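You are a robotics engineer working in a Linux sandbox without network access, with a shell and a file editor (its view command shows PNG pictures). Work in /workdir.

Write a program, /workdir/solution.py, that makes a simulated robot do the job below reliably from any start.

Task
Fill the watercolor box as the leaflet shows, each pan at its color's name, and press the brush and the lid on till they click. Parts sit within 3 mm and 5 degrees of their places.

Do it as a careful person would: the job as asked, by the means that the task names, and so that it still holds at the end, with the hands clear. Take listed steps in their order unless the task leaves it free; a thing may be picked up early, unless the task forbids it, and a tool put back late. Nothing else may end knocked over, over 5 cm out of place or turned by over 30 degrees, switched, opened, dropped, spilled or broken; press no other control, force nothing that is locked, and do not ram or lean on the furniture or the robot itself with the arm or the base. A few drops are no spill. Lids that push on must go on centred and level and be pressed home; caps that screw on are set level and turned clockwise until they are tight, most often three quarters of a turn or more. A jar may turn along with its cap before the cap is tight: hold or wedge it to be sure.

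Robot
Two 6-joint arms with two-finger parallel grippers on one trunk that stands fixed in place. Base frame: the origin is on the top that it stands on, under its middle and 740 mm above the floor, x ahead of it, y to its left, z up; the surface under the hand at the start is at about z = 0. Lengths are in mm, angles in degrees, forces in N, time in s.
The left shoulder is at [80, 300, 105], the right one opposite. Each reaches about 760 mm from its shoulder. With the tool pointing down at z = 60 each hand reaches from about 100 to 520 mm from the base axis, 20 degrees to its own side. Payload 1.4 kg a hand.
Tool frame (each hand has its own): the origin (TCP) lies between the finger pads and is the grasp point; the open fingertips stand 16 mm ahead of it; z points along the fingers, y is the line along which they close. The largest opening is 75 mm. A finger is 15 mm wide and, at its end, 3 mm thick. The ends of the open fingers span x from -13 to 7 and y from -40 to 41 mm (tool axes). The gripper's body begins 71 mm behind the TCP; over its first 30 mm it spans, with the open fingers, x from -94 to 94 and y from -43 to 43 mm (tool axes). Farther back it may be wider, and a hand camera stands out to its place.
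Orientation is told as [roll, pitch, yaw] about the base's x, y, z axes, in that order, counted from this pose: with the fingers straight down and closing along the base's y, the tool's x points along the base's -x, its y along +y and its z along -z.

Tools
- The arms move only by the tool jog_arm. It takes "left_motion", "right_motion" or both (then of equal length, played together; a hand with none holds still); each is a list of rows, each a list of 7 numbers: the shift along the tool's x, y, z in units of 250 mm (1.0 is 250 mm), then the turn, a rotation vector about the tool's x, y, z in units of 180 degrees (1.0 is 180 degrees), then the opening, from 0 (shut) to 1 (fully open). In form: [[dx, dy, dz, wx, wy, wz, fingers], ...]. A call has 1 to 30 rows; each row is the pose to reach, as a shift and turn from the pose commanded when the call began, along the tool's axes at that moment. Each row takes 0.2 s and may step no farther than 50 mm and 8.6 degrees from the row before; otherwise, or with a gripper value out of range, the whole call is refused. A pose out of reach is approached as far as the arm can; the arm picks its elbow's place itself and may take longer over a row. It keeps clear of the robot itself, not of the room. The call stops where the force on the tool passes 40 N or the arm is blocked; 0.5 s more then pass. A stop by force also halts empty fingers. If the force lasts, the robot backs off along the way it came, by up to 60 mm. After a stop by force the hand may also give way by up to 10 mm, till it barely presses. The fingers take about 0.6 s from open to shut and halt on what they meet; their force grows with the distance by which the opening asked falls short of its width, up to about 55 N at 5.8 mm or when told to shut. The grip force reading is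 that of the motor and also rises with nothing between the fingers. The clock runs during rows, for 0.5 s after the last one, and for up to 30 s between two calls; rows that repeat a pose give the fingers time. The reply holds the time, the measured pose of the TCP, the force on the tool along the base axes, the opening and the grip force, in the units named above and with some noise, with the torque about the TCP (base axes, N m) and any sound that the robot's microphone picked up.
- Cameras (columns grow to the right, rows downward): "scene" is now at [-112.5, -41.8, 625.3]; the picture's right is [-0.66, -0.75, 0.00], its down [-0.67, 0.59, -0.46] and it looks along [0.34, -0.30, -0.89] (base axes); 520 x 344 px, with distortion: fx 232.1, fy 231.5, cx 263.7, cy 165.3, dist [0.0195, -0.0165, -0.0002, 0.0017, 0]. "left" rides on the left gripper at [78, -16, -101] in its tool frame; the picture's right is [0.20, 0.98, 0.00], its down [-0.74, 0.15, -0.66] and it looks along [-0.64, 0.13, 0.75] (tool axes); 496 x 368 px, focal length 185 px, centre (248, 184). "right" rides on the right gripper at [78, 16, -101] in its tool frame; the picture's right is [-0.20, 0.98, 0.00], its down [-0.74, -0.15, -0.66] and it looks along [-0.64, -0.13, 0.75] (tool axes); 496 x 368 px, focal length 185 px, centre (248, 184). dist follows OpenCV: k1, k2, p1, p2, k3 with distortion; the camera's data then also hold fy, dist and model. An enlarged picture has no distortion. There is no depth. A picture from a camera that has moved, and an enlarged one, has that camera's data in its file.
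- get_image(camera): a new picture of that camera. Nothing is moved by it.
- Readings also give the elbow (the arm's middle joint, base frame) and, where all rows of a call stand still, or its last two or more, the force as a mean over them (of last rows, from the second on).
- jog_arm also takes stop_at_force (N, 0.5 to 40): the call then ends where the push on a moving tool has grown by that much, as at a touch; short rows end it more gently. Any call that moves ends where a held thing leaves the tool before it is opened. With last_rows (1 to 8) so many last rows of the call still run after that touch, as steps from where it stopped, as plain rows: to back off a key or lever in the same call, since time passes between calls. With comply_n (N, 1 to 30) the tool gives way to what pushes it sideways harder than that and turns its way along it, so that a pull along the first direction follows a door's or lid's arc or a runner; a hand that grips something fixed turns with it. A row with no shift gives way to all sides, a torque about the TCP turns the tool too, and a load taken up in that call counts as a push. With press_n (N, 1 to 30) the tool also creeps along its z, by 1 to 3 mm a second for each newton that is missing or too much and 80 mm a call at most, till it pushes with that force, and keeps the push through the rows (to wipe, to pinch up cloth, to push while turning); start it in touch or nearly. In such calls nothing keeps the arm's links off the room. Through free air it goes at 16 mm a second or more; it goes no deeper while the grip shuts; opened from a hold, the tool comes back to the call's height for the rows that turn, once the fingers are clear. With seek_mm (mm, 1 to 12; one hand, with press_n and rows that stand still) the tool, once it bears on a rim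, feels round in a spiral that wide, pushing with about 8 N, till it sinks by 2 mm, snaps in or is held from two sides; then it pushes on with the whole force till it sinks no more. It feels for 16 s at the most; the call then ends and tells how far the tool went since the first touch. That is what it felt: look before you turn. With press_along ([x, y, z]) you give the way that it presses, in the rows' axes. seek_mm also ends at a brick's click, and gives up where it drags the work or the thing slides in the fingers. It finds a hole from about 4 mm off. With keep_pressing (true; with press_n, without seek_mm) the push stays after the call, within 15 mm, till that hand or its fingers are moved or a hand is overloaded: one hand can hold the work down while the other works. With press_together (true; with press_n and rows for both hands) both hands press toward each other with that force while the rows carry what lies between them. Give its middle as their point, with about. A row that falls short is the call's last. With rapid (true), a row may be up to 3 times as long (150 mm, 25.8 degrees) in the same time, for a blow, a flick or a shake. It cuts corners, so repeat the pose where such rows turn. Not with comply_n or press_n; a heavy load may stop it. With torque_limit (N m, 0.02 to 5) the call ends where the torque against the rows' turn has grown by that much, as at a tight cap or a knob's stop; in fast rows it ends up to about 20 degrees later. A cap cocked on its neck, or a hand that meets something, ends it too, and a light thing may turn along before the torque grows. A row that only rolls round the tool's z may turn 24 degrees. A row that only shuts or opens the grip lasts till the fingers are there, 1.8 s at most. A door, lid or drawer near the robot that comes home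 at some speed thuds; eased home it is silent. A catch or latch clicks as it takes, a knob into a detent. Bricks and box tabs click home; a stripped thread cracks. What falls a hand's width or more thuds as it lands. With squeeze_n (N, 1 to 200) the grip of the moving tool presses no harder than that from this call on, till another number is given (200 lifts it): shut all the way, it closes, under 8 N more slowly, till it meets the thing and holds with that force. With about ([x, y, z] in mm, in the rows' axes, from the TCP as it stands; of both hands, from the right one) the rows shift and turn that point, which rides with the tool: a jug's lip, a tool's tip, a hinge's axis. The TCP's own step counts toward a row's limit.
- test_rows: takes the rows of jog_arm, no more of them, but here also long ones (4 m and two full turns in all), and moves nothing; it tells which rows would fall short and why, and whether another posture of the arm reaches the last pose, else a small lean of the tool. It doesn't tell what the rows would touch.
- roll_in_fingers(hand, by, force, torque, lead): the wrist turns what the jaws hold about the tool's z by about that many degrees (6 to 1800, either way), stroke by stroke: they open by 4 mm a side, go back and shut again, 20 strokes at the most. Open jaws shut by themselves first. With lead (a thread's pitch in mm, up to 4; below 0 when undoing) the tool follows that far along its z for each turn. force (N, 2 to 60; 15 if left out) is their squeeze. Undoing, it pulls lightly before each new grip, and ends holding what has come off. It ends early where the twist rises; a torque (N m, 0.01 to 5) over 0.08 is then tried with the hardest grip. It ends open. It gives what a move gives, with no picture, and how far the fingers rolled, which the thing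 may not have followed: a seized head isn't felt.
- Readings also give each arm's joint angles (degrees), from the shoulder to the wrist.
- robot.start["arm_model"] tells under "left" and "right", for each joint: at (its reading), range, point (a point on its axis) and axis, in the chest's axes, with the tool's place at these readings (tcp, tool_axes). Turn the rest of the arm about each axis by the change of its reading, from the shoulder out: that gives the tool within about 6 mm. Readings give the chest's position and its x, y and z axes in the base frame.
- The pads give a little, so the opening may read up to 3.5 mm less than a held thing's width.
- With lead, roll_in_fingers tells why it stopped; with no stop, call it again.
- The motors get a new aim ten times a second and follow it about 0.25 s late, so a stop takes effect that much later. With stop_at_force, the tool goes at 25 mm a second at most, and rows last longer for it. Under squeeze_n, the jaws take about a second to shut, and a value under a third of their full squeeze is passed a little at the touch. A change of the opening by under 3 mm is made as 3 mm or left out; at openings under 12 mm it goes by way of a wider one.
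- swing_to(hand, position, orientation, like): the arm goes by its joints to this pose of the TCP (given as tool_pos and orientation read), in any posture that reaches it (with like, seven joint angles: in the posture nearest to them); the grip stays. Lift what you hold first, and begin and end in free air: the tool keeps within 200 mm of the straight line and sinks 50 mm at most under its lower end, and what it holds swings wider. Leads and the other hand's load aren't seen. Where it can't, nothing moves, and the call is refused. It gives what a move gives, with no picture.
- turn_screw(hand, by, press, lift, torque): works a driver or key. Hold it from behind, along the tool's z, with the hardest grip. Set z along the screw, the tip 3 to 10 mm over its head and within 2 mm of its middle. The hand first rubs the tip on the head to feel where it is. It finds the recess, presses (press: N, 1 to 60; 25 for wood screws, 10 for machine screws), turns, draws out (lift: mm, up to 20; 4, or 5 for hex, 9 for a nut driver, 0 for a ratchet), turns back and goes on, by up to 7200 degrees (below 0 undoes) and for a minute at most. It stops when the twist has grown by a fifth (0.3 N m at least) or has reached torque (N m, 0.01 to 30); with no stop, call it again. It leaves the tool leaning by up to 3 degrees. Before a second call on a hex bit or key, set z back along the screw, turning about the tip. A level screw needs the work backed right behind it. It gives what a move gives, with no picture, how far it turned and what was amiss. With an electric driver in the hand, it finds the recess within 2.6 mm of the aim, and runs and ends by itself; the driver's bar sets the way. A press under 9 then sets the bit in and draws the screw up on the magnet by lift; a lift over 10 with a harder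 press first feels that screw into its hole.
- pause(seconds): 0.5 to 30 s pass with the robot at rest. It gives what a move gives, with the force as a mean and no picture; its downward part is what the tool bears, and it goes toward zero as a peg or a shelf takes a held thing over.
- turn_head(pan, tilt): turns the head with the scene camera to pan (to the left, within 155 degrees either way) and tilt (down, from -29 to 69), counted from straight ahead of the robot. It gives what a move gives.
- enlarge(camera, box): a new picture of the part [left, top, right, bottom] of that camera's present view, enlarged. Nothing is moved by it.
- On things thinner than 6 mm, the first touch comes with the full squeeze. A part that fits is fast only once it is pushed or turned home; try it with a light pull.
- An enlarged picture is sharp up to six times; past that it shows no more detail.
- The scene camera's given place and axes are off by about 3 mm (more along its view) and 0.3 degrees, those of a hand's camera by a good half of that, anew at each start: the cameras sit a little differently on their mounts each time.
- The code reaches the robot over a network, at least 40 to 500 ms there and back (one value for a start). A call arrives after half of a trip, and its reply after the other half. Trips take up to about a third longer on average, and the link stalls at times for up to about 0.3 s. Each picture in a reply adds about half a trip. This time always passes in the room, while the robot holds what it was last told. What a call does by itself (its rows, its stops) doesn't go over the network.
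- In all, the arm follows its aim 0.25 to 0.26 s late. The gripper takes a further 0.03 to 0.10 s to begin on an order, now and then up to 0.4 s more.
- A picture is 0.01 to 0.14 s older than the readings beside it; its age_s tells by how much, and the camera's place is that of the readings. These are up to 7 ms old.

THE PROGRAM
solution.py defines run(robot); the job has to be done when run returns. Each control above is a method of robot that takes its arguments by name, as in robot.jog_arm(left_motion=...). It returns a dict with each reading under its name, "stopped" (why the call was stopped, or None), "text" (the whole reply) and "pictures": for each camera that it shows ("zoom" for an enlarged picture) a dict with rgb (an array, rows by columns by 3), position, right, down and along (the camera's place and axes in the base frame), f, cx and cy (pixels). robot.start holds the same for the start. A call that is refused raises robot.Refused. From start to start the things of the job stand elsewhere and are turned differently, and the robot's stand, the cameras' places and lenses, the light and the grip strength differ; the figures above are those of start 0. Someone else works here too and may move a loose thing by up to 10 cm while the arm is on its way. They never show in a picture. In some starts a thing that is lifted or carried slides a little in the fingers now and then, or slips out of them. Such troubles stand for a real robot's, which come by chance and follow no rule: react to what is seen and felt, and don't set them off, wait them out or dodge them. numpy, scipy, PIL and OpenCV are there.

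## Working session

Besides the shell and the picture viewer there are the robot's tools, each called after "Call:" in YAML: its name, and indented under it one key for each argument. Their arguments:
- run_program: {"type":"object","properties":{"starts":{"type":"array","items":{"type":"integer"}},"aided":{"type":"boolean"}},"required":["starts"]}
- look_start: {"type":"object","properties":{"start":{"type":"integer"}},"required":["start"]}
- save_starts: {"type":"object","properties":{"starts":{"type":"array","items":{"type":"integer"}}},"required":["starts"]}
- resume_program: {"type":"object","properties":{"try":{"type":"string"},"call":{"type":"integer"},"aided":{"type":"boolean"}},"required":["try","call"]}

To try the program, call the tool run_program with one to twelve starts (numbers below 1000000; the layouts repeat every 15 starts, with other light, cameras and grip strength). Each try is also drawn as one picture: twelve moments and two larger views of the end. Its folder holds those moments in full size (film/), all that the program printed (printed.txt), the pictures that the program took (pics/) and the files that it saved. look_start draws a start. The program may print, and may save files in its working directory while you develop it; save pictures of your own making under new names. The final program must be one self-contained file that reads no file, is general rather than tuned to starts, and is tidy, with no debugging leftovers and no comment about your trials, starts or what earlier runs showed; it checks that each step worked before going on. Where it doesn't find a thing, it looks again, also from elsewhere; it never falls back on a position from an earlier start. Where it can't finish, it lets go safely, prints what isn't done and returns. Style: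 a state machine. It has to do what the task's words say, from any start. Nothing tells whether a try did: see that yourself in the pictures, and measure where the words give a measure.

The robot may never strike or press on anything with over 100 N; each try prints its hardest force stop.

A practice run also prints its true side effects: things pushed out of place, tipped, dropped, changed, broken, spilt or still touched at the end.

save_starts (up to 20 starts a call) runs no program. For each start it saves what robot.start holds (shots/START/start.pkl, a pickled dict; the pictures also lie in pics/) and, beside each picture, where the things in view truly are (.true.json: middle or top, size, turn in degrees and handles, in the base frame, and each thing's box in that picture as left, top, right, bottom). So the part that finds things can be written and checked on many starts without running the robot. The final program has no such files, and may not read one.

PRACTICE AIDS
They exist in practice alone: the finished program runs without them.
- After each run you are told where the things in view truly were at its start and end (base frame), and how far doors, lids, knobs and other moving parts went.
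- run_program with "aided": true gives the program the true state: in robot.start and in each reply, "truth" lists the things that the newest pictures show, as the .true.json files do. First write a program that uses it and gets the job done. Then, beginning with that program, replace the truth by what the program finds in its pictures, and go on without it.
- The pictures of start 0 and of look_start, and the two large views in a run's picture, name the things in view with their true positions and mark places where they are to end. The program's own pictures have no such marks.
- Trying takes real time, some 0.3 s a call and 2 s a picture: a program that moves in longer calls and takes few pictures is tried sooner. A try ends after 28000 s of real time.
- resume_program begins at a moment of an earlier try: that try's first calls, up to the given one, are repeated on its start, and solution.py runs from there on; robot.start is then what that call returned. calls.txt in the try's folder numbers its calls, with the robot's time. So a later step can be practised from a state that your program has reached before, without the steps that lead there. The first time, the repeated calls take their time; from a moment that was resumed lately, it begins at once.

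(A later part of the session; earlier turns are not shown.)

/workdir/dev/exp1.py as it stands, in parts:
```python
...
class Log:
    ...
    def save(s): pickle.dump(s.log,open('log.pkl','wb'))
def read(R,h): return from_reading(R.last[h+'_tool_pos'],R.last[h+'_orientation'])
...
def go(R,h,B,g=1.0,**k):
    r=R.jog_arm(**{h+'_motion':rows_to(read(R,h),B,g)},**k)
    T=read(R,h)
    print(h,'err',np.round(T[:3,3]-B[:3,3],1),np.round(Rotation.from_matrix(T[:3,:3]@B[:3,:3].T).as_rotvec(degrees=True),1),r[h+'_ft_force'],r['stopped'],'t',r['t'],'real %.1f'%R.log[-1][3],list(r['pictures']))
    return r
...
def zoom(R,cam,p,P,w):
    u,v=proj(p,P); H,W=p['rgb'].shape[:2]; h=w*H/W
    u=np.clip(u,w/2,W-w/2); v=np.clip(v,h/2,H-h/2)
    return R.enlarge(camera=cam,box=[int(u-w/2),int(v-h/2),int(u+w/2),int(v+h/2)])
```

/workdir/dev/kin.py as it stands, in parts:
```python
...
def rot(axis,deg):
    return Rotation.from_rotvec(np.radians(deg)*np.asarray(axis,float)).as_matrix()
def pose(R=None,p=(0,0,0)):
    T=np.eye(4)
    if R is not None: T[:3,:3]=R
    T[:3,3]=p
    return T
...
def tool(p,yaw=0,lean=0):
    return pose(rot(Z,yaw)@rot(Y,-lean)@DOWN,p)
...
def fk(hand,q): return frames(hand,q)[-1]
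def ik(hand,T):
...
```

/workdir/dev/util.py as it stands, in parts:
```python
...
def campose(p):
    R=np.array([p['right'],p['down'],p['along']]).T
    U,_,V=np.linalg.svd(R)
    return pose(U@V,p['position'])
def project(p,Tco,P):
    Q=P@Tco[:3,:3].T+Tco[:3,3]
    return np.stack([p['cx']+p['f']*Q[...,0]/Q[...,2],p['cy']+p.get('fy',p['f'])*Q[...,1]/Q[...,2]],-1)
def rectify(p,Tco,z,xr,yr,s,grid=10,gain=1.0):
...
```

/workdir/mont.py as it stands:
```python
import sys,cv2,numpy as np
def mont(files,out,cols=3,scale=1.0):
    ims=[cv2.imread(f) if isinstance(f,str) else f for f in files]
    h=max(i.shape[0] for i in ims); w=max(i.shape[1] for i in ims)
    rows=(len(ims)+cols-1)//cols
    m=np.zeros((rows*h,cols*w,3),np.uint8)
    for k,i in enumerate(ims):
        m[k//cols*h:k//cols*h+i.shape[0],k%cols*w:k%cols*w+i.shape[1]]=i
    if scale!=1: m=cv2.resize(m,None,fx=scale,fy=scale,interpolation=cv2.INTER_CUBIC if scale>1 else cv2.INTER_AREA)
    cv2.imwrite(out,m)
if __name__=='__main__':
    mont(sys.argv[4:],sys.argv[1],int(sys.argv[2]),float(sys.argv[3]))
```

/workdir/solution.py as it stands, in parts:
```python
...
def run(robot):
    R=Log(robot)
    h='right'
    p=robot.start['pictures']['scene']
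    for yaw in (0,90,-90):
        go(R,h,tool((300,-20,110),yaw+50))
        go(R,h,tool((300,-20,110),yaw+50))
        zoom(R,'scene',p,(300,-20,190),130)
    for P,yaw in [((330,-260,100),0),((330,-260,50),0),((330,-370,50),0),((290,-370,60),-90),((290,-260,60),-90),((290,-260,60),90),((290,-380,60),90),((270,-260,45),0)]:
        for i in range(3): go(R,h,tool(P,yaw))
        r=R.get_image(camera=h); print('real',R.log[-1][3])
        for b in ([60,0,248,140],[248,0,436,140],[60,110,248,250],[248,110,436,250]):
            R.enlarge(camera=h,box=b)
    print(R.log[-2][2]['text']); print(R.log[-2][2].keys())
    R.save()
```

View /workdir/pics/a.png

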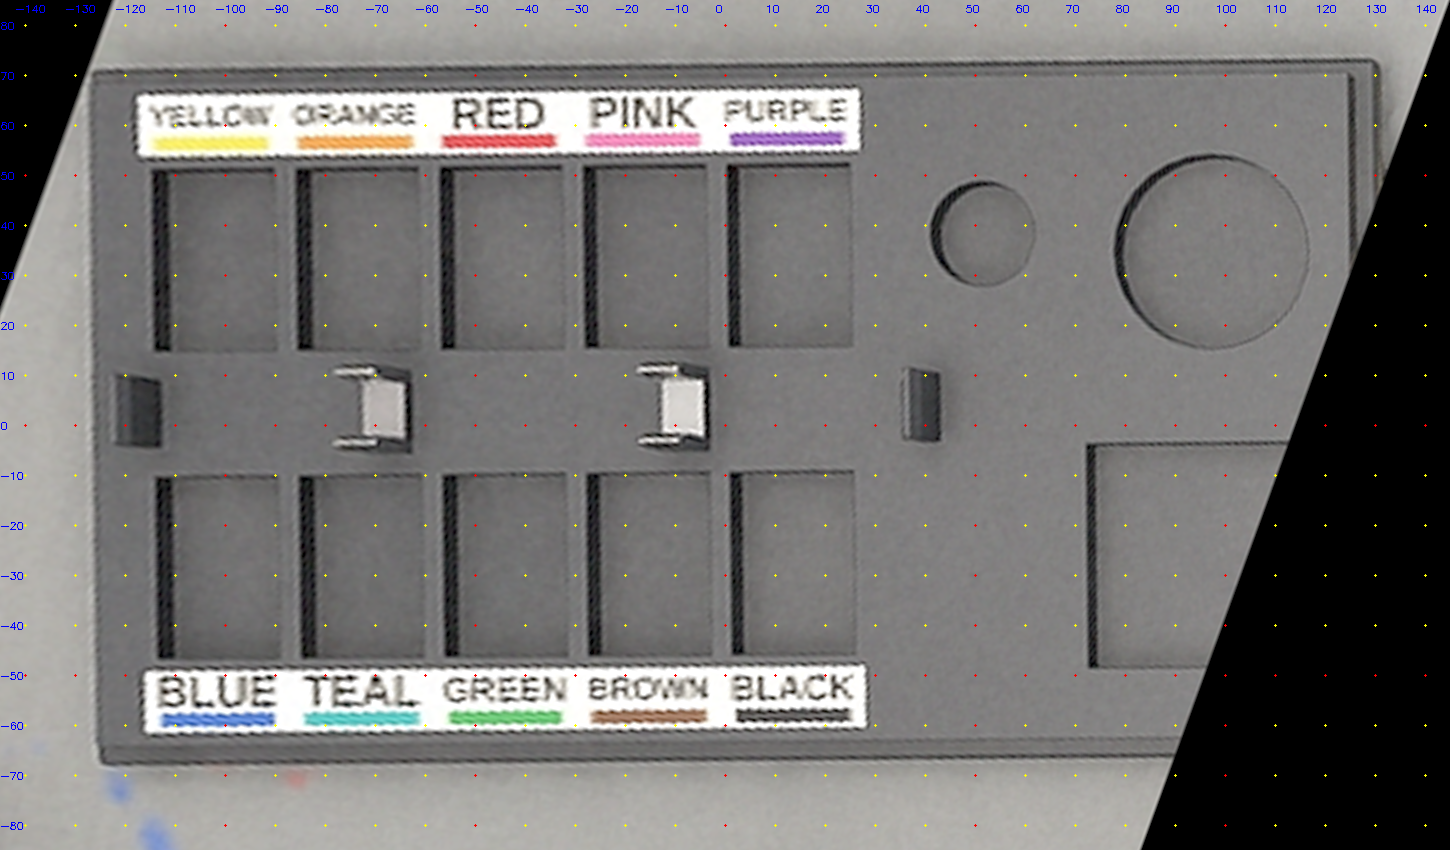

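```bash
cd /workdir/dev; cat > ba0.py <<'EOF'
from util import *
from scipy.ndimage import map_coordinates
from scipy.optimize import least_squares
G0=dict(hb=6.,hd=12.,dx=127.,dy=67.,pw=25.,pl=37.,pitch=29.,x0=-103.5,py=31.,pd=5.,lx0=-118.5,lx1=26.5,ly0=51.5,ly1=64.5,bw=23.,b0=1.5,b1=4.1,
  vx=50.5,vy=35.5,vr=10.5,vd=5.,cx=96.5,cy=31.5,cr=19.5,cd=5.,sx=93.5,sy=-29.5,sw=45.,sd=5.,lz=0.)
def rect(cx,cy,w,l,z,step=3.):
    P=[];N=[]
    for (nx,ny),a,b in (((1,0),w,l),((-1,0),w,l),((0,1),l,w),((0,-1),l,w)):
        n=max(1,int(round(step[0 if ny else 1]))) if isinstance(step,tuple) else 0
        for s in (np.arange(n)+.5)/n-.5:
            s*=max(b-2,b*0.5)
            P.append((cx+nx*a/2-ny*s,cy+ny*a/2+nx*s,z)); N.append((nx,ny,0))
    return np.array(P),np.array(N,float)
def circ(cx,cy,r,z,n):
    a=np.arange(n)*2*np.pi/n; N=np.stack([np.cos(a),np.sin(a),0*a],1)
    return N*r+(cx,cy,z),N
def model(g):
    # list of (name,P,N,polarity(outside brighter=+1),mode) mode: all / in (wall seen from inside) / back / front
    E=[]
    def add(n,PN,pol,mode): E.append((n,PN[0],PN[1],pol,mode))
    add('base',rect(0,0,262,142,g['hb'],(60,36)),1,'back')
    add('foot',rect(0,0,262,142,0,(60,36)),1,'front')
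    add('deck',rect(0,0,2*g['dx'],2*g['dy'],g['hd'],(60,36)),0,'deck')
    for s in (1,-1):
        add('label',rect((g['lx0']+g['lx1'])/2,s*(g['ly0']+g['ly1'])/2,g['lx1']-g['lx0'],g['ly1']-g['ly0'],g['hd']+g['lz'],(40,4)),-1,'all')
        yb=g['ly0'] if s>0 else -g['ly1']
        for i in range(5):
            x=g['x0']+i*g['pitch']
            add('bar',rect(x,yb+(g['b0']+g['b1'])/2,g['bw'],g['b1']-g['b0'],g['hd']+g['lz'],(5,1)),1,'all')
            add('pocket',rect(x,s*g['py'],g['pw'],g['pl'],g['hd'],(6,9)),1,'all')
            add('floor',rect(x,s*g['py'],g['pw'],g['pl'],g['hd']-g['pd'],(4,6)),-1,'back')
    add('dish',rect(g['sx'],g['sy'],g['sw'],g['sw'],g['hd'],(12,12)),1,'all')
    add('dishf',rect(g['sx'],g['sy'],g['sw'],g['sw'],g['hd']-g['sd'],(8,8)),-1,'back')
    for k in 'vc':
        add(k,circ(g[k+'x'],g[k+'y'],g[k+'r'],g['hd'],30),1,'all')
        add(k+'f',circ(g[k+'x'],g[k+'y'],g[k+'r'],g['hd']-g[k+'d'],30),-1,'back')
    P=np.vstack([e[1] for e in E]);N=np.vstack([e[2] for e in E])
    rep=lambda i:np.concatenate([[e[i]]*len(e[1]) for e in E])
    return P,N,rep(3),rep(4),rep(0)
def visible(P,N,mode,Tco):
    c=np.linalg.inv(Tco)[:3,3]; d=c-P; s=(d*N).sum(1)/d[:,2]
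    return (mode=='all')|((mode=='back')&(s<-0.15)&(P[:,2]<100))|((mode=='front')&(s>0.1))|((mode=='deck')&((s>0.3)|(s<-1.0)))
def gray(p,sig):
    k=('g',sig)
    if k not in p:
        g=np.sqrt(p['rgb'].min(2).astype(np.float32)+5)
        p[k]=cv2.GaussianBlur(g,(0,0),sig)
    return p[k]
def measure(p,Tco,P,N,pol,rng,sig=0.8,thr=0.12):
    uv=project(p,Tco,P); t=project(p,Tco,P+np.cross([0,0,1],N)*0.1)-uv; t/=np.linalg.norm(t,axis=1)[:,None]
    n=np.stack([t[:,1],-t[:,0]],1); o=project(p,Tco,P+N*0.1)-uv; n*=np.sign((n*o).sum(1))[:,None]
    H,W=p['rgb'].shape[:2]; Q=P@Tco[:3,:3].T+Tco[:3,3]
    ok=(uv[:,0]>3)&(uv[:,0]<W-3)&(uv[:,1]>3)&(uv[:,1]<H-3)&(Q[:,2]>20)
    s=np.arange(-rng-1,rng+1.01,0.5); g=gray(p,sig)
    prof=0
    for a in (-1.5,0,1.5):
        xy=(uv[:,None]+n[:,None]*s[None,:,None]+t[:,None]*a-0.5).astype(np.float32)
        prof=prof+cv2.remap(g,xy[...,0],xy[...,1],cv2.INTER_CUBIC,borderMode=cv2.BORDER_REPLICATE)/3
    d=prof[:,2:]-prof[:,:-2]; s=s[1:-1]
    d=np.where(pol[:,None]==0,abs(d),d*pol[:,None])
    pk=(d[:,1:-1]>d[:,:-2])&(d[:,1:-1]>=d[:,2:])&(d[:,1:-1]>thr)
    sc=np.where(pk,d[:,1:-1]*np.exp(-(s[1:-1]/rng)**2),0); k=sc.argmax(1)+1; i=np.arange(len(P))
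    a,b,c=d[i,k-1],d[i,k],d[i,k+1]
    off=s[k]+0.25*(a-c)/np.minimum(a-2*b+c,-1e-9)
    found=ok&(sc.max(1)>0)
    return uv+n*off[:,None],n,found,b,ok
def step(x): return pose(Rotation.from_rotvec(x[3:]/100).as_matrix(),x[:3])
def refine(pics,T,M,ranges):
    P,N,pol,mode,name=M
    for rng in ranges:
        v=visible(P,N,mode,T); A=[];B=[];tot=0;W=[]
        for p in pics:
            z=p['f']/184.6 if p.get('hand',1) else p['f']/500
            m,n,f,b,ok=measure(p,T,P[v],N[v],pol[v],max(rng*z,1.5),sig=max(0.7,round(rng*z/6,1)),thr=0.1)
            Pv=P[v][f]; uv=project(p,T,Pv); r=((m[f]-uv)*n[f]).sum(1); tot+=ok.sum()
            J=np.stack([((project(p,step(e*1e-3)@T,Pv)-uv)*n[f]).sum(1)*1e3 for e in np.eye(6)],1)
            A.append(J/z);B.append(r/z);W.append(np.minimum(b[f],1.0))
        A=np.vstack(A);B=np.concatenate(B);W=np.concatenate(W);x=np.zeros(6)
        for c in (1,0.6,0.4,0.3,0.3):
            w=W/(1+((B-A@x)/(c*rng))**2)**2
            x=np.linalg.solve(A.T@(A*w[:,None])+np.eye(6)*0.3,A.T@(w*B))
        T=step(x)@T
    r=B-A@x
    return T,(W*(abs(r)<0.5)).sum()/max(tot,1),np.median(abs(r))
def draw(p,T,M,s=1):
    P,N,pol,mode,name=M; v=visible(P,N,mode,T)
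    im=cv2.resize(p['rgb'][:,:,::-1],None,fx=s,fy=s,interpolation=cv2.INTER_CUBIC)
    for u in project(p,T,P[v]):
        if abs(u).max()<5000: cv2.circle(im,(int((u[0]*s-.5)*16),int((u[1]*s-.5)*16)),10,(0,255,0),-1,cv2.LINE_AA,4)
    return im
if __name__=='__main__':
    L=pickle.load(open('../runs/004_start0/log.pkl','rb')); M=model(G0)
    views=[]
    for i,(n,k,r,t) in enumerate(L):
        if n=='get_image': views.append([r['pictures']['right']]+[L[i+j][2]['pictures']['zoom'] for j in range(1,5)]); views[-1][0]['read']=L[i-1][2]
    Tw=pose(rot(Z,-90),(293,-309,0)); rs=np.random.RandomState(0); out=[];ims=[]
    for v in views:
        T0=np.linalg.inv(campose(v[0]))@Tw; best=None
        for k in range(40):
            T,s,m=refine(v[:1],step(rs.randn(6)*[3,3,3,4,4,3]*(k>0))@T0,M,(12,8,6,4,3,2,1.5))
            if best is None or s>best[1]: best=(T,s,m)
        T,s,m=refine(v,best[0],M,(1.5,1,1))
        C=Tw@np.linalg.inv(T); C0=campose(v[0])
        print('%.2f %.2f'%(s,m),np.round(C[:3,3]-C0[:3,3],1),np.round(Rotation.from_matrix(C[:3,:3]@C0[:3,:3].T).as_rotvec(degrees=True),1))
        out.append((v,T)); ims.append(draw(v[0],T,M))
    pickle.dump(out,open('views0.pkl','wb')); mont(ims,'../pics/a.png',3)
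EOF
time python3 ba0.py
```

```text
0.65 0.28 [ 1.6 -6.1  2.8] [1.9 1.3 2.6]
0.57 0.27 [ 2.9 -6.5  3.6] [2.1 1.8 2.6]
0.46 0.32 [ 1.9 -4.7  0.9] [2.8 0.6 2.7]
0.61 0.30 [-3.5  4.4  5.3] [ 2.8 -0.4  2.8]
0.56 0.25 [-2.9  1.3  3.7] [2.1 0.9 2.4]
0.53 0.23 [ 8.6 -3.  -3.9] [1.7 2.  2.3]
0.53 0.26 [ 7.9  1.6 -4.5] [2.2 1.  2.3]
0.47 0.28 [ 2.2 -4.8  3.5] [1.6 1.6 2.2]
real	0m28.934s
user	0m27.337s
sys	0m1.501s
```

```bash
cd /workdir/dev; cat > ba1.py <<'EOF'
from ba0 import *
views=pickle.load(open('views0.pkl','rb'))
o=pickle.load(open('../runs/003_start5/out.pkl','rb'))
v=[o[10]['pictures']['zoom'],o[11]['pictures']['zoom']]
for p in v: p['hand']=0
T=np.linalg.inv(campose(v[0]))@pose(rot(Z,-157.6),(211-0.4,64-3,0))
T,s,m=refine(v,T,model(G0),(2,1.5,1,1)); print(s,m)
views=[(a[1:],b) for a,b in views]+[(v,T)]
g=dict(G0); keys=[k for k in g if k!='lz']
for it,rng in enumerate((2,1.5,1,1,0.7,0.7)):
    M=model(g); obs=[]
    for vi,(pics,T) in enumerate(views):
        P,N,pol,mode,name=M; vis=np.where(visible(P,N,mode,T))[0]
        for p in pics:
            z=p['f']/184.6 if p.get('hand',1) else p['f']/500
            m,n,f,b,ok=measure(p,T,P[vis],N[vis],pol[vis],max(rng*z,2),thr=0.12)
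            obs.append((vi,p,vis[f],m[f],n[f],np.sqrt(np.minimum(b[f],0.7))))
    def res(x,raw=False):
        gg=dict(g); gg.update(zip(keys,x)); P=model(gg)[0]; Ts=[step(x[len(keys)+6*i:][:6])@T for i,(_,T) in enumerate(views)]
        return np.concatenate([((m-project(p,Ts[vi],P[ix]))*n).sum(1)*(1 if raw else w) for vi,p,ix,m,n,w in obs])
    x0=np.r_[[g[k] for k in keys],np.zeros(6*len(views))]
    sol=least_squares(res,x0,loss='cauchy',f_scale=0.3,max_nfev=8)
    r=res(sol.x,True); names=np.concatenate([M[4][o[2]] for o in obs])
    g.update(zip(keys,sol.x)); views=[(p,step(sol.x[len(keys)+6*i:][:6])@T) for i,(p,T) in enumerate(views)]
    print(it,np.median(abs(r)),{k:round(float(v),2) for k,v in g.items()} if it in(2,5) else '')
print({str(n):(int((names==n).sum()),round(float(np.median(abs(r[names==n]))),2)) for n in set(names)})
pickle.dump((g,views),open('views1.pkl','wb'))
M=model(g); mont([draw(views[a][0][b],views[a][1],M,1.6) for a,b in ((1,0),(1,2),(6,0),(7,1))],'../pics/a.png',2)
EOF
time python3 ba1.py
```

```text
0.8253031453843844 0.15565632682809238
0 0.31862860988522024 
1 0.21544331747059817 
2 0.2034419861650325 {'hb': 4.41, 'hd': 11.51, 'dx': 124.12, 'dy': 66.76, 'pw': 25.16, 'pl': 37.13, 'pitch': 28.97, 'x0': -104.87, 'py': 30.92, 'pd': 5.46, 'lx0': -119.8, 'lx1': 25.49, 'ly0': 51.97, 'ly1': 64.34, 'bw': 22.8, 'b0': 1.23, 'b1': 3.76, 'vx': 50.02, 'vy': 34.95, 'vr': 10.54, 'vd': 5.33, 'cx': 96.0, 'cy': 30.86, 'cr': 19.51, 'cd': 5.3, 'sx': 92.99, 'sy': -29.99, 'sw': 45.28, 'sd': 5.38, 'lz': 0.0}
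3 0.2029162082764237 
4 0.1983234269254058 
5 0.1986259064141601 {'hb': 4.4, 'hd': 11.52, 'dx': 124.06, 'dy': 66.77, 'pw': 25.15, 'pl': 37.13, 'pitch': 28.97, 'x0': -104.88, 'py': 30.91, 'pd': 5.46, 'lx0': -119.81, 'lx1': 25.46, 'ly0': 51.96, 'ly1': 64.33, 'bw': 22.78, 'b0': 1.23, 'b1': 3.76, 'vx': 50.0, 'vy': 34.95, 'vr': 10.54, 'vd': 5.33, 'cx': 95.97, 'cy': 30.85, 'cr': 19.51, 'cd': 5.3, 'sx': 92.96, 'sy': -29.99, 'sw': 45.28, 'sd': 5.39, 'lz': 0.0}
{'pocket': (2848, 0.24), 'dish': (303, 0.33), 'cf': (111, 0.17), 'deck': (87, 0.07), 'v': (291, 0.27), 'foot': (55, 0.18), 'label': (1369, 0.14), 'vf': (106, 0.2), 'bar': (931, 0.22), 'c': (247, 0.28), 'base': (702, 0.11), 'dishf': (105, 0.24), 'floor': (821, 0.17)}
real	0m38.662s
user	0m45.808s
sys	0m0.737s
```

View /workdir/pics/a.png

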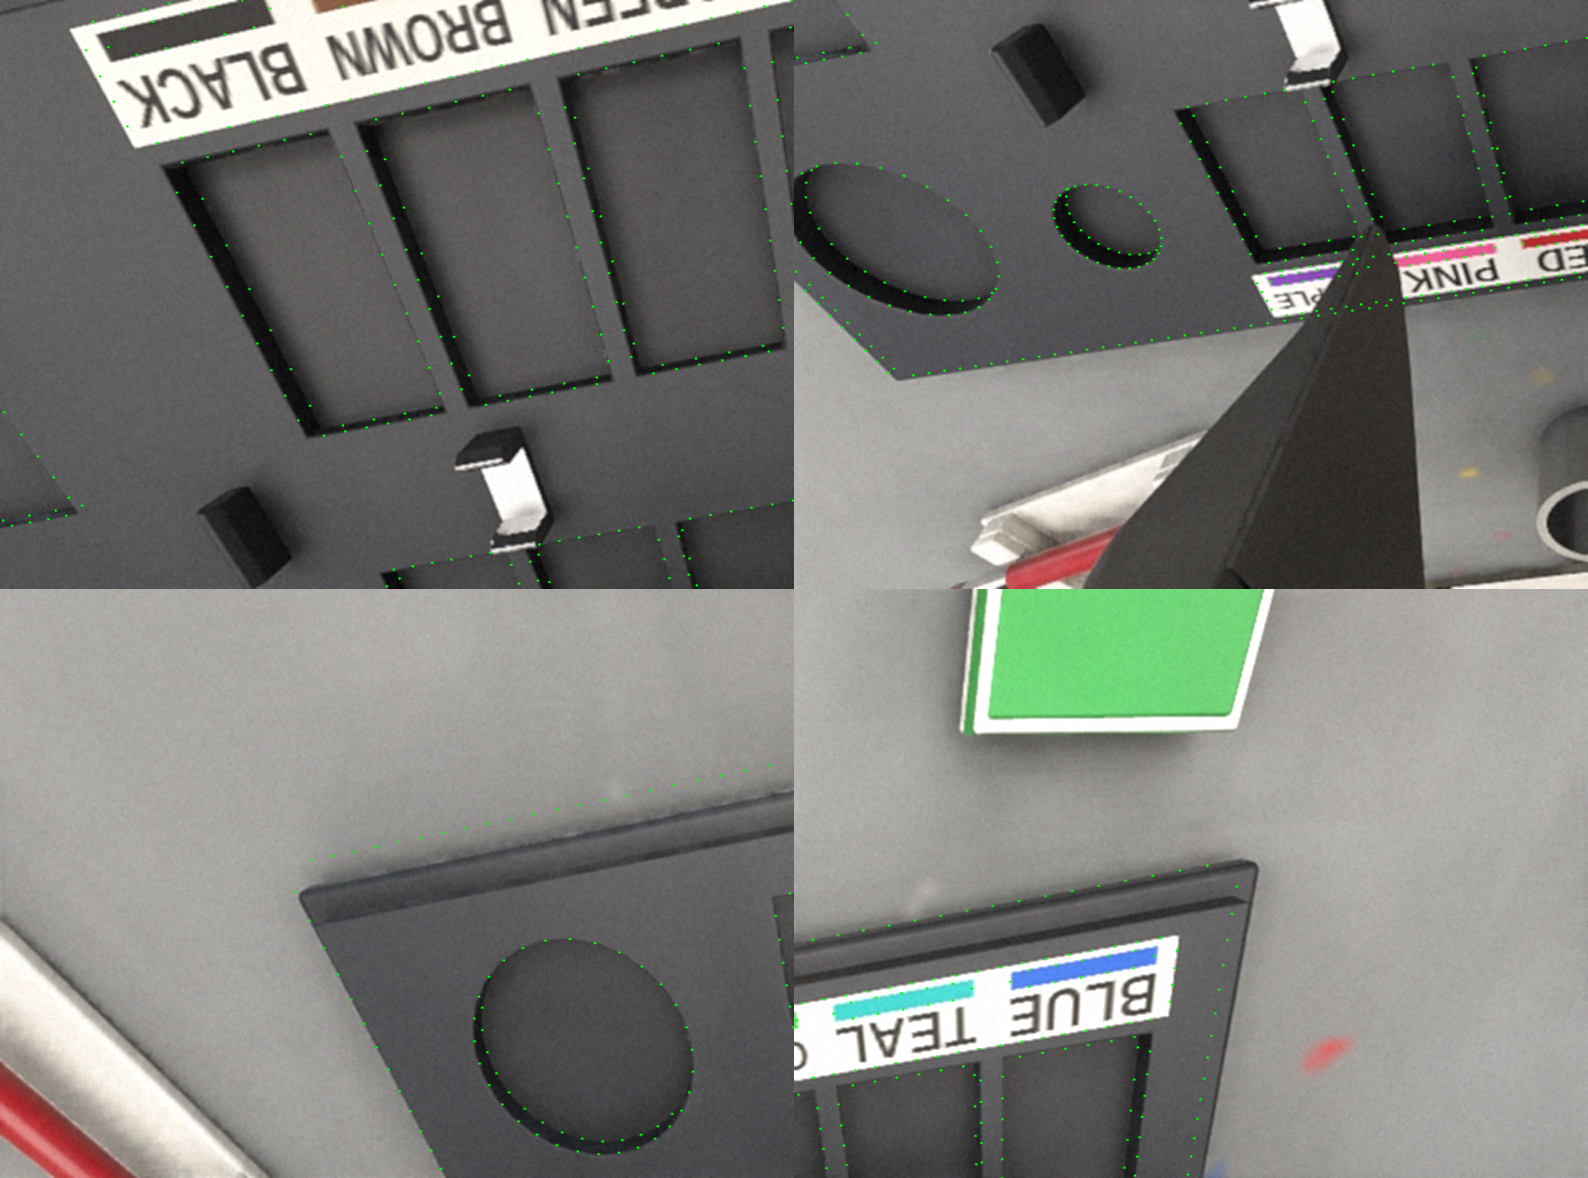

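```bash
cd /workdir/dev; python3 - <<'EOF'
import re
s=open('ba1.py').read()
s=s.replace("g=dict(G0); keys","g,views=pickle.load(open('views1.pkl','rb'))\nfor k in ('x0','lx0','lx1','vx','cx','sx'): g[k]+=2\ng['dx']=126.8;views=[(p,T@pose(None,(-2,0,0))) for p,T in views]\nkeys").replace("'views1.pkl','wb'","'views2.pkl','wb'")
s=s.replace("M=model(g); mont(","if 0: mont(")
open('ba2.py','w').write(s)
EOF
python3 ba2.py | tail -2; python3 -c "
from ba0 import *
g,views=pickle.load(open('views2.pkl','rb'))
ims=[]
for (a,b),xr,yr in (((6,0),(105,145),(40,80)),((6,1),(105,145),(-80,-40)),((7,1),(-145,-105),(-80,-40)),((4,0),(-145,-105),(-80,-40)),((1,1),(-135,-55),(-20,20)),((2,1),(-30,50),(-20,20)),((5,1),(-40,40),(-20,20))):
    T=views[a][1]; print(np.round(np.linalg.inv(T)[:3,3],1))
    ims.append(rectify(views[a][0][b],T,g['hd'],xr,yr,10,grid=5,gain=1.6))
m=np.vstack([np.hstack(ims[:4]),np.hstack(ims[4:6])])
cv2.imwrite('../pics/a.png',m)
"
```

```text
5 0.2008618254969101 {'hb': 4.61, 'hd': 11.65, 'dx': 127.12, 'dy': 64.87, 'pw': 25.16, 'pl': 37.14, 'pitch': 28.98, 'x0': -101.85, 'py': 30.93, 'pd': 5.47, 'lx0': -116.8, 'lx1': 28.54, 'ly0': 51.99, 'ly1': 64.36, 'bw': 22.81, 'b0': 1.23, 'b1': 3.76, 'vx': 53.06, 'vy': 34.95, 'vr': 10.54, 'vd': 5.32, 'cx': 99.02, 'cy': 30.87, 'cr': 19.52, 'cd': 5.31, 'sx': 96.01, 'sy': -30.01, 'sw': 45.3, 'sd': 5.4, 'lz': 0.0}
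{'label': (1372, 0.14), 'bar': (931, 0.22), 'dishf': (105, 0.21), 'cf': (111, 0.17), 'vf': (107, 0.21), 'base': (765, 0.12), 'dish': (303, 0.32), 'pocket': (2851, 0.25), 'foot': (71, 0.27), 'c': (249, 0.27), 'deck': (124, 0.08), 'v': (293, 0.28), 'floor': (821, 0.17)}
[149.7 -11.9 153.9]
[149.7 -11.9 153.9]
[-58.5 -99.6 147.9]
[-127.7   10.7  163.1]
[-57.7 -38.6 153.2]
[ 52.1 -36.6 152.1]
[ 32.8 -10.2 156.8]
```

View /workdir/pics/a.png

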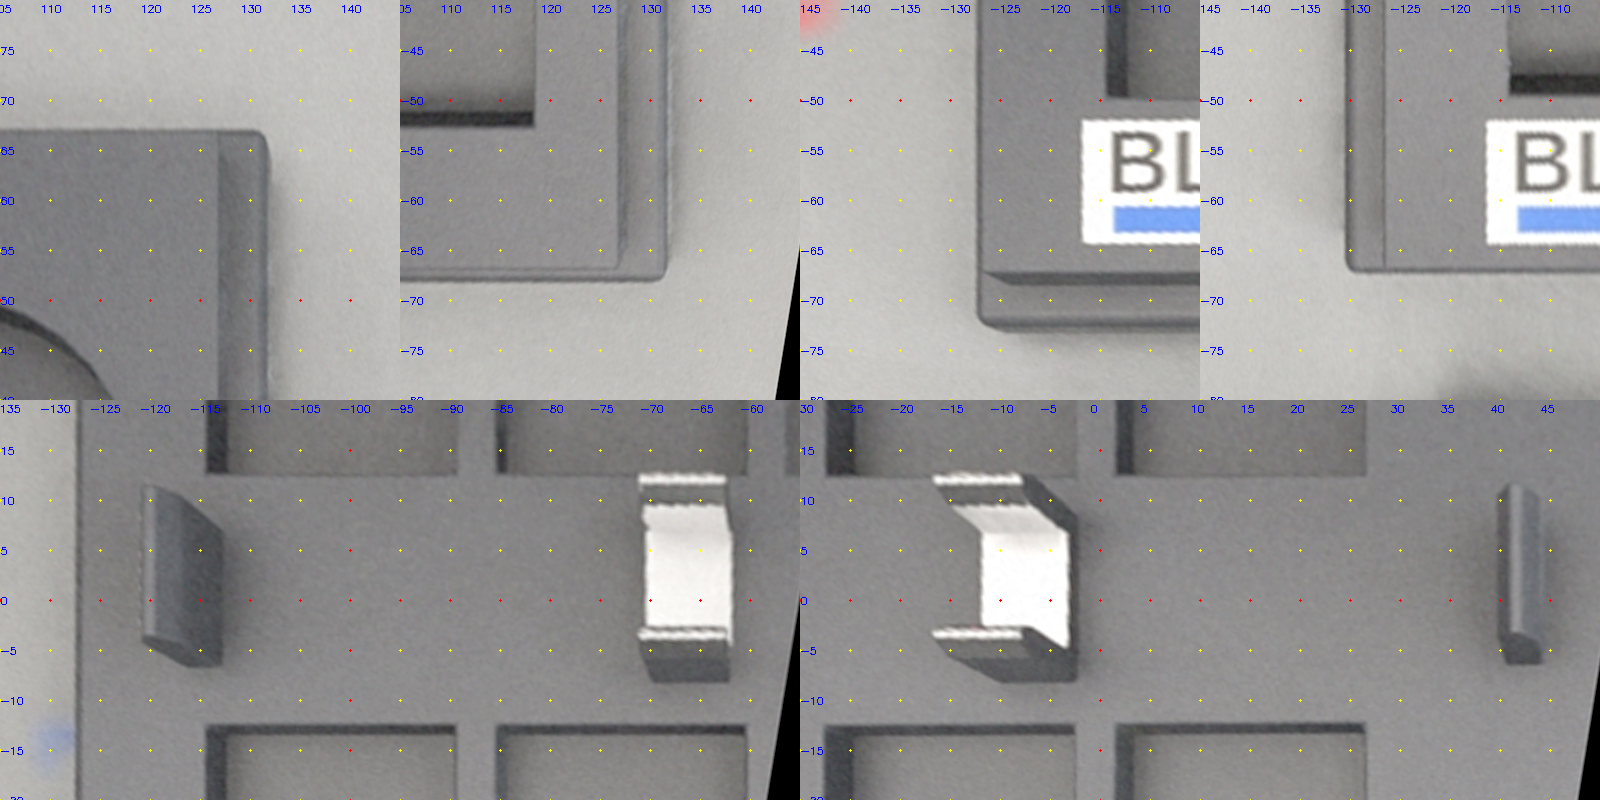

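```bash
cd /workdir/dev; cat >> exp1.py <<'EOF'
LO=np.array([-148,-88,16,-88,-88,-118.]);HI=np.array([148,118,175,88,88,118.])
def okq(q,m=4): return q is not None and (q>LO+m).all() and (q<HI-m).all()
CMD={}
def goq(R,h,B,g=1.0,quiet=True):
    A=CMD.get(h,read(R,h)); qa=ik(h,A); qb=ik(h,B)
    n=int(max(2,np.ceil(abs(qb-qa).max()/5.5),np.ceil(np.linalg.norm(B[:3,3]-A[:3,3])/30)))
    Ts=[fk(h,qa+(qb-qa)*k/n) for k in range(1,n+1)]
    while Ts:
        rows=[]
        for T in Ts[:18]:
            D=np.linalg.inv(A)@T; rows.append(list(D[:3,3]/250)+list(Rotation.from_matrix(D[:3,:3]).as_rotvec(degrees=True)/180)+[g])
        A=Ts[:18][-1]; Ts=Ts[18:]
        r=R.jog_arm(**{h+'_motion':rows})
    CMD[h]=B; T=read(R,h)
    if not quiet or r['stopped']: print(h,'err',np.round(T[:3,3]-B[:3,3],1),np.round(Rotation.from_matrix(T[:3,:3]@B[:3,:3].T).as_rotvec(degrees=True),1),r[h+'_ft_force'],r['stopped'])
    return r
EOF
cat kin.py exp1.py > ../solution.py; cat >> ../solution.py <<'EOF'
def run(robot):
    R=Log(robot); rs=np.random.RandomState(1)
    tr=[t for t in robot.start['truth'] if 'tray' in t['name']][0]; c=np.array(tr['centre']); far=c[0]>400
    for h in (['right'] if far else ['left','right']):
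        home=read(R,h); n=0; poses=[]
        while len(poses)<(22 if far else 14):
            P=c+[rs.uniform(-230,120),rs.uniform(-220,220),rs.uniform(70,120)]
            if far and (P[1]>-20): continue
            if not far and (P[0]>370 or P[0]<130): continue
            yaw=np.degrees(np.arctan2(c[1]-P[1],c[0]-P[0]))+rs.uniform(-35,35)
            if np.hypot(*(P-c)[:2])<70: yaw=rs.uniform(-180,180)
            T=tool(P,yaw,rs.choice([0,0,15,30]))
            if okq(ik(h,T),8): poses.append(T)
        poses.sort(key=lambda T:ik(h,T)[5])
        for T in poses:
            goq(R,h,T,quiet=False); R.get_image(camera=h)
        if not far and h=='left':
            T=tool(c+[0,30,50],-60); goq(R,h,T); R.get_image(camera=h)
            for d in [(0.4,0,0)]*3+[(-0.4,0,0)]*4+[(0,0.4,0)]*3+[(0,-0.4,0)]*4:
                T=pose(None,d)@T; goq(R,h,T,quiet=False); R.get_image(camera=h)
            for g in (0.5,0.0,1.0):
                R.jog_arm(left_motion=[[0,0,0,0,0,0,g]]); R.get_image(camera=h)
            goq(R,h,tool(c+[0,30,110],-60))
        if not far and h=='left': goq(R,h,home)
    if not far:
        R.turn_head(pan=0,tilt=50); p=R.get_image(camera='scene')['pictures']['scene']
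        P=np.array([250,-20,300.]); v=P-p['position']; v/=np.linalg.norm(v)
        z=np.array([0.3,1,0.]); z-=v*(z@v); z/=np.linalg.norm(z)
        for y in (v,-v,np.cross(z,v),-np.cross(z,v)):
            T=pose(np.array([np.cross(y,z),y,z]).T,P)
            if okq(ik('right',T),2):
                goq(R,'right',T,quiet=False); zoom(R,'scene',p,P-z*60,150);zoom(R,'scene',p,P-z*15,60)
    R.save()
EOF
```

```text
(no output)
```

Call:
run_program:
  starts: [5,4]
  aided: true

```text
start 5: the program crashed; ended at 63 s after 70 calls; force stops 0; side effects: none; picture: runs/005_start5/film.png
truly, at the start (base frame, mm): watercolor tray middle [211.0, 64.0, 14.0], turned -158.0 degrees; yellow paint pan middle [339.0, 223.0, 7.0], turned -7.0 degrees; orange paint pan middle [218.0, 371.0, 7.0], turned 156.0 degrees; red paint pan middle [308.0, 387.0, 7.0], turned 105.0 degrees; pink paint pan middle [261.0, 457.0, 7.0], turned 29.0 degrees; blue paint pan middle [316.0, 323.0, 7.0], turned -86.0 degrees; teal paint pan middle [423.0, 301.0, 7.0], turned 67.0 degrees; green paint pan middle [270.0, 261.0, 7.0], turned -51.0 degrees; brown paint pan middle [127.0, 225.0, 7.0], turned -71.0 degrees; black paint pan middle [413.0, 368.0, 7.0], turned -86.0 degrees; amber vial middle [468.0, 375.0, 15.0], turned 102.0 degrees; steel water cup middle [377.0, 487.0, 14.0], turned 119.0 degrees; square mixing dish middle [437.0, 168.0, 9.0], turned -157.0 degrees; travel brush middle [449.0, 35.0, 17.0], turned -92.0 degrees; clear lid middle [255.0, -251.0, 30.0], turned 86.0 degrees; wine can middle [510.0, -475.0, 48.0], turned 90.0 degrees
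truly, at the end (base frame, mm): watercolor tray middle [211.0, 64.0, 14.0], turned -158.0 degrees; yellow paint pan middle [339.0, 223.0, 7.0], turned -7.0 degrees; orange paint pan middle [218.0, 371.0, 7.0], turned 156.0 degrees; red paint pan middle [308.0, 387.0, 7.0], turned 105.0 degrees; pink paint pan middle [261.0, 457.0, 7.0], turned 29.0 degrees; blue paint pan middle [316.0, 323.0, 7.0], turned -86.0 degrees; teal paint pan middle [423.0, 301.0, 7.0], turned 67.0 degrees; green paint pan middle [270.0, 261.0, 7.0], turned -51.0 degrees; brown paint pan middle [127.0, 225.0, 7.0], turned -71.0 degrees; black paint pan middle [413.0, 368.0, 7.0], turned -86.0 degrees; amber vial middle [468.0, 375.0, 15.0], turned 102.0 degrees; steel water cup middle [377.0, 487.0, 14.0], turned 119.0 degrees; square mixing dish middle [437.0, 168.0, 9.0], turned -157.0 degrees; travel brush middle [449.0, 35.0, 17.0], turned -92.0 degrees; clear lid middle [255.0, -251.0, 30.0], turned 86.0 degrees; wine can middle [510.0, -475.0, 48.0], turned 90.0 degrees
2  0.1] [-1.6, 1.4, -1.3] None
left err [-0.3  0.5  0.2] [-0.1  0.2  0.1] [-0.4, -1.6, 1.9] None
left err [-0.4  0.2 -0.8] [ 0.1  0.1 -0. ] [0.9, -0.2, -0.4] None
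left err [ 1.  -1.1 -0.2] [ 0.  -0.1  0.2] [0.6, -2.6, 0.5] None
left err [-1.6 -0.8  0.2] [ 0.1  0.  -0.1] [1.2, -1.3, 1.6] None
left err [ 0.5 -0.8 -1.1] [-0.3 -0.1  0.1] [0.0, 0.6, 0.5] None
left err [-0.1  1.  -0.3] [0.1 0.  0.1] [0.1, -1.1, 1.3] None
left err [ 2.   0.1 -1.7] [ 0.2 -0.   0.2] [-2.1, 1.3, -1.4] None
left err [ 1.2  0.5 -2.4] [-0.2  0.   0.1] [-0.4, -1.1, 0.9] None
left err [ 0.   2.2 -2.2] [ 0.1 -0.   0.3] [-3.0, 2.4, -1.8] None
left err [ 0.9  0.7 -0.9] [0.1 0.1 0.2] [0.4, -1.0, 0.5] None
left err [ 2.   0.2 -1.4] [0.2 0.1 0.4] [1.5, -1.9, 0.4] None
left err [-0.3  0.   0.4] [ 0.   0.1 -0.1] [-1.0, 1.4, -0.7] None
left err [ 0.4 -0.3 -0.9] [0.  0.1 0. ] [-0.6, 2.8, -0.2] None
left err [-0.1 -0.3 -0.8] [0.  0.1 0. ] [1.0, -0.6, 0.6] None
left err [-0.5 -0.3 -0.7] [ 0.   0.1 -0.1] [0.9, -2.5, -0.3] None
left err [-0.1  0.  -1.8] [0.  0.1 0. ] [1.5, -1.2, -0.1] None
left err [ 0.8 -1.  -0.8] [-0.   0.1 -0.1] [-0.2, 1.0, -0.2] None
left err [ 0.7 -0.3  0. ] [-0.   0.1 -0.1] [-0.9, 0.8, -0.4] None
left err [ 0.8 -0.8  0. ] [-0.   0.1 -0.1] [0.5, 0.9, 0.0] None
left err [-0.1 -0.5 -1. ] [ 0.   0.1 -0.1] [1.7, -1.4, 0.8] None
left err [ 0.5 -0.4 -1.1] [0.  0.1 0. ] [-1.2, 0.9, -0.5] None
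left err [ 0.7 -1.  -0.3] [-0.1  0.1 -0. ] [-0.5, 1.6, -0.3] None
left err [ 0.7 -0.6 -0.3] [-0.1  0.1 -0. ] [-0.9, 0.9, -0.4] None
left err [ 0.8 -0.3 -0.2] [-0.1  0.  -0. ] [-0.8, 1.4, -0.8] None
left err [ 0.8  0.1 -0.2] [-0.1  0.  -0. ] [-1.3, 1.9, -0.4] None
Traceback (most recent call last):
  File "solution.py", line 100, in run
    goq(R,h,T,quiet=False); R.get_image(camera=h)
    ~~~^^^^^^^^^^^^^^^^^^^
  File "solution.py", line 81, in goq
    r=R.jog_arm(**{h+'_motion':rows})
  File "solution.py", line 47, in f
    t=time.time(); r=getattr(s.r,n)(**k); s.log.append((n,k,r,time.time()-t))
                     ~~~~~~~~~~~~~~^^^^^
Refused: row 1 steps farther than a row can; nothing moved

start 4: the program ran to its end; ended at 54 s after 44 calls; force stops 0; side effects: none; picture: runs/005_start4/film.png
truly, at the start (base frame, mm): watercolor tray middle [503.0, -43.0, 14.0], turned 3.0 degrees; yellow paint pan middle [261.0, 21.0, 7.0], turned 17.0 degrees; orange paint pan middle [255.0, -67.0, 7.0], turned -18.0 degrees; red paint pan middle [92.0, 121.0, 7.0], turned -107.0 degrees; pink paint pan middle [166.0, 50.0, 7.0], turned 99.0 degrees; purple paint pan middle [213.0, -175.0, 7.0], turned 117.0 degrees; blue paint pan middle [377.0, 112.0, 7.0], turned -41.0 degrees; teal paint pan middle [298.0, 92.0, 7.0], turned 89.0 degrees; green paint pan middle [321.0, -53.0, 7.0], turned -34.0 degrees; brown paint pan middle [334.0, -215.0, 7.0], turned -112.0 degrees; black paint pan middle [316.0, 41.0, 7.0], turned -18.0 degrees; amber vial middle [285.0, 137.0, 15.0], turned 15.0 degrees; steel water cup middle [420.0, -163.0, 14.0], turned -75.0 degrees; square mixing dish middle [105.0, -48.0, 9.0], turned 77.0 degrees; travel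 brush middle [605.0, 118.0, 17.0], turned -29.0 degrees; clear lid middle [785.0, -20.0, 30.0], turned 83.0 degrees
truly, at the end (base frame, mm): watercolor tray middle [503.0, -43.0, 14.0], turned 3.0 degrees; yellow paint pan middle [261.0, 21.0, 7.0], turned 17.0 degrees; orange paint pan middle [255.0, -67.0, 7.0], turned -18.0 degrees; red paint pan middle [92.0, 121.0, 7.0], turned -107.0 degrees; pink paint pan middle [166.0, 50.0, 7.0], turned 99.0 degrees; purple paint pan middle [213.0, -175.0, 7.0], turned 117.0 degrees; blue paint pan middle [377.0, 112.0, 7.0], turned -41.0 degrees; teal paint pan middle [298.0, 92.0, 7.0], turned 89.0 degrees; green paint pan middle [321.0, -53.0, 7.0], turned -34.0 degrees; brown paint pan middle [334.0, -215.0, 7.0], turned -112.0 degrees; black paint pan middle [316.0, 41.0, 7.0], turned -18.0 degrees; amber vial middle [285.0, 137.0, 15.0], turned 15.0 degrees; steel water cup middle [420.0, -163.0, 14.0], turned -75.0 degrees; square mixing dish middle [105.0, -48.0, 9.0], turned 77.0 degrees; travel brush middle [605.0, 118.0, 17.0], turned -29.0 degrees; clear lid middle [785.0, -20.0, 30.0], turned 83.0 degrees
right err [-0.6  0.8 -0.6] [-0.3  0.2 -0.1] [4.0, -0.1, 1.4] None
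right err [-0.8 -0.6 -2.2] [0.1 0.2 0.1] [-6.2, -1.1, -1.9] None
right err [-0.1  0.7  1.5] [ 0.2 -0.1  0.2] [-0.9, -0.9, -0.2] None
right err [ 0.3 -1.8  0.3] [-0.2  0.3  0.2] [6.4, 1.1, 1.1] None
right err [-1.2  1.   1.9] [-0.4  0.3 -0.1] [3.8, 1.7, 1.6] None
right err [-0.1 -0.4  3. ] [ 0.1  0.2 -0.2] [0.0, -0.6, 1.4] None
right err [ 0.1  0.7 -1.5] [-0.1  0.3  0.4] [0.9, 0.4, -1.9] None
right err [ 0.8 -0.4  0.9] [-0.   0.1  0.3] [-4.0, -0.1, -1.1] None
right err [-2.4 -2.2 -2. ] [-0.3  0.1  0. ] [5.0, 3.2, 0.5] None
right err [-0.5  2.5 -0.6] [ 0.1 -0.3  0.4] [-3.1, -1.4, -1.6] None
right err [ 2.   0.1 -0.8] [ 0.1 -0.1  0. ] [1.5, 0.6, -0.9] None
right err [-0.6 -0.7  0.2] [-0.1  0.3  0.3] [2.3, -0.6, 0.4] None
right err [-1.7  2.  -0.6] [-0.2  0.4  0.2] [-1.6, -2.1, -0.7] None
right err [-0.   0.3 -0.9] [-0.1 -0.2  0.3] [-2.3, -3.6, -1.1] None
right err [0.9 1.7 0.2] [-0.2 -0.2  0.3] [3.6, 2.5, 0.7] None
right err [-0.   2.3 -0.2] [-0.2 -0.1  0.1] [1.6, 1.4, -0.2] None
right err [0.1 0.5 0.2] [0.  0.1 0.1] [2.8, 3.5, 1.9] None
right err [ 0.4 -0.1  0.5] [-0.  -0.2  0. ] [-2.2, -1.0, 0.7] None
right err [-1.5 -0.6 -1.6] [-0.2  0.4  0.2] [1.8, 1.6, 1.9] None
right err [-1.   0.4 -0.7] [0.1 0.1 0.2] [-4.2, -4.2, -2.7] None
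right err [ 1.1  0.3 -1.1] [-0.3  0.1  0.3] [4.2, 3.3, 1.5] None
right err [-0.1  0.5 -1. ] [-0.   0.1  0.2] [3.0, 3.0, 1.9] None
```

```bash
cd /workdir; ls runs; sed -n 15,30p runs/00[56]_start5/printed.txt; python3 -c "
import pickle,glob
for f in glob.glob('runs/00[56]*/log.pkl'):
    L=pickle.load(open(f,'rb')); print(f,len(L),sum(l[3] for l in L))"
```

```text
002_start1
003_start5
004_start0
005_start4
005_start5
left err [-0.3  0.   0.4] [ 0.   0.1 -0.1] [-1.0, 1.4, -0.7] None
left err [ 0.4 -0.3 -0.9] [0.  0.1 0. ] [-0.6, 2.8, -0.2] None
left err [-0.1 -0.3 -0.8] [0.  0.1 0. ] [1.0, -0.6, 0.6] None
left err [-0.5 -0.3 -0.7] [ 0.   0.1 -0.1] [0.9, -2.5, -0.3] None
left err [-0.1  0.  -1.8] [0.  0.1 0. ] [1.5, -1.2, -0.1] None
left err [ 0.8 -1.  -0.8] [-0.   0.1 -0.1] [-0.2, 1.0, -0.2] None
left err [ 0.7 -0.3  0. ] [-0.   0.1 -0.1] [-0.9, 0.8, -0.4] None
left err [ 0.8 -0.8  0. ] [-0.   0.1 -0.1] [0.5, 0.9, 0.0] None
left err [-0.1 -0.5 -1. ] [ 0.   0.1 -0.1] [1.7, -1.4, 0.8] None
left err [ 0.5 -0.4 -1.1] [0.  0.1 0. ] [-1.2, 0.9, -0.5] None
left err [ 0.7 -1.  -0.3] [-0.1  0.1 -0. ] [-0.5, 1.6, -0.3] None
left err [ 0.7 -0.6 -0.3] [-0.1  0.1 -0. ] [-0.9, 0.9, -0.4] None
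left err [ 0.8 -0.3 -0.2] [-0.1  0.  -0. ] [-0.8, 1.4, -0.8] None
left err [ 0.8  0.1 -0.2] [-0.1  0.  -0. ] [-1.3, 1.9, -0.4] None
Traceback (most recent call last):
runs/005_start4/log.pkl 45 71.85691785812378
```

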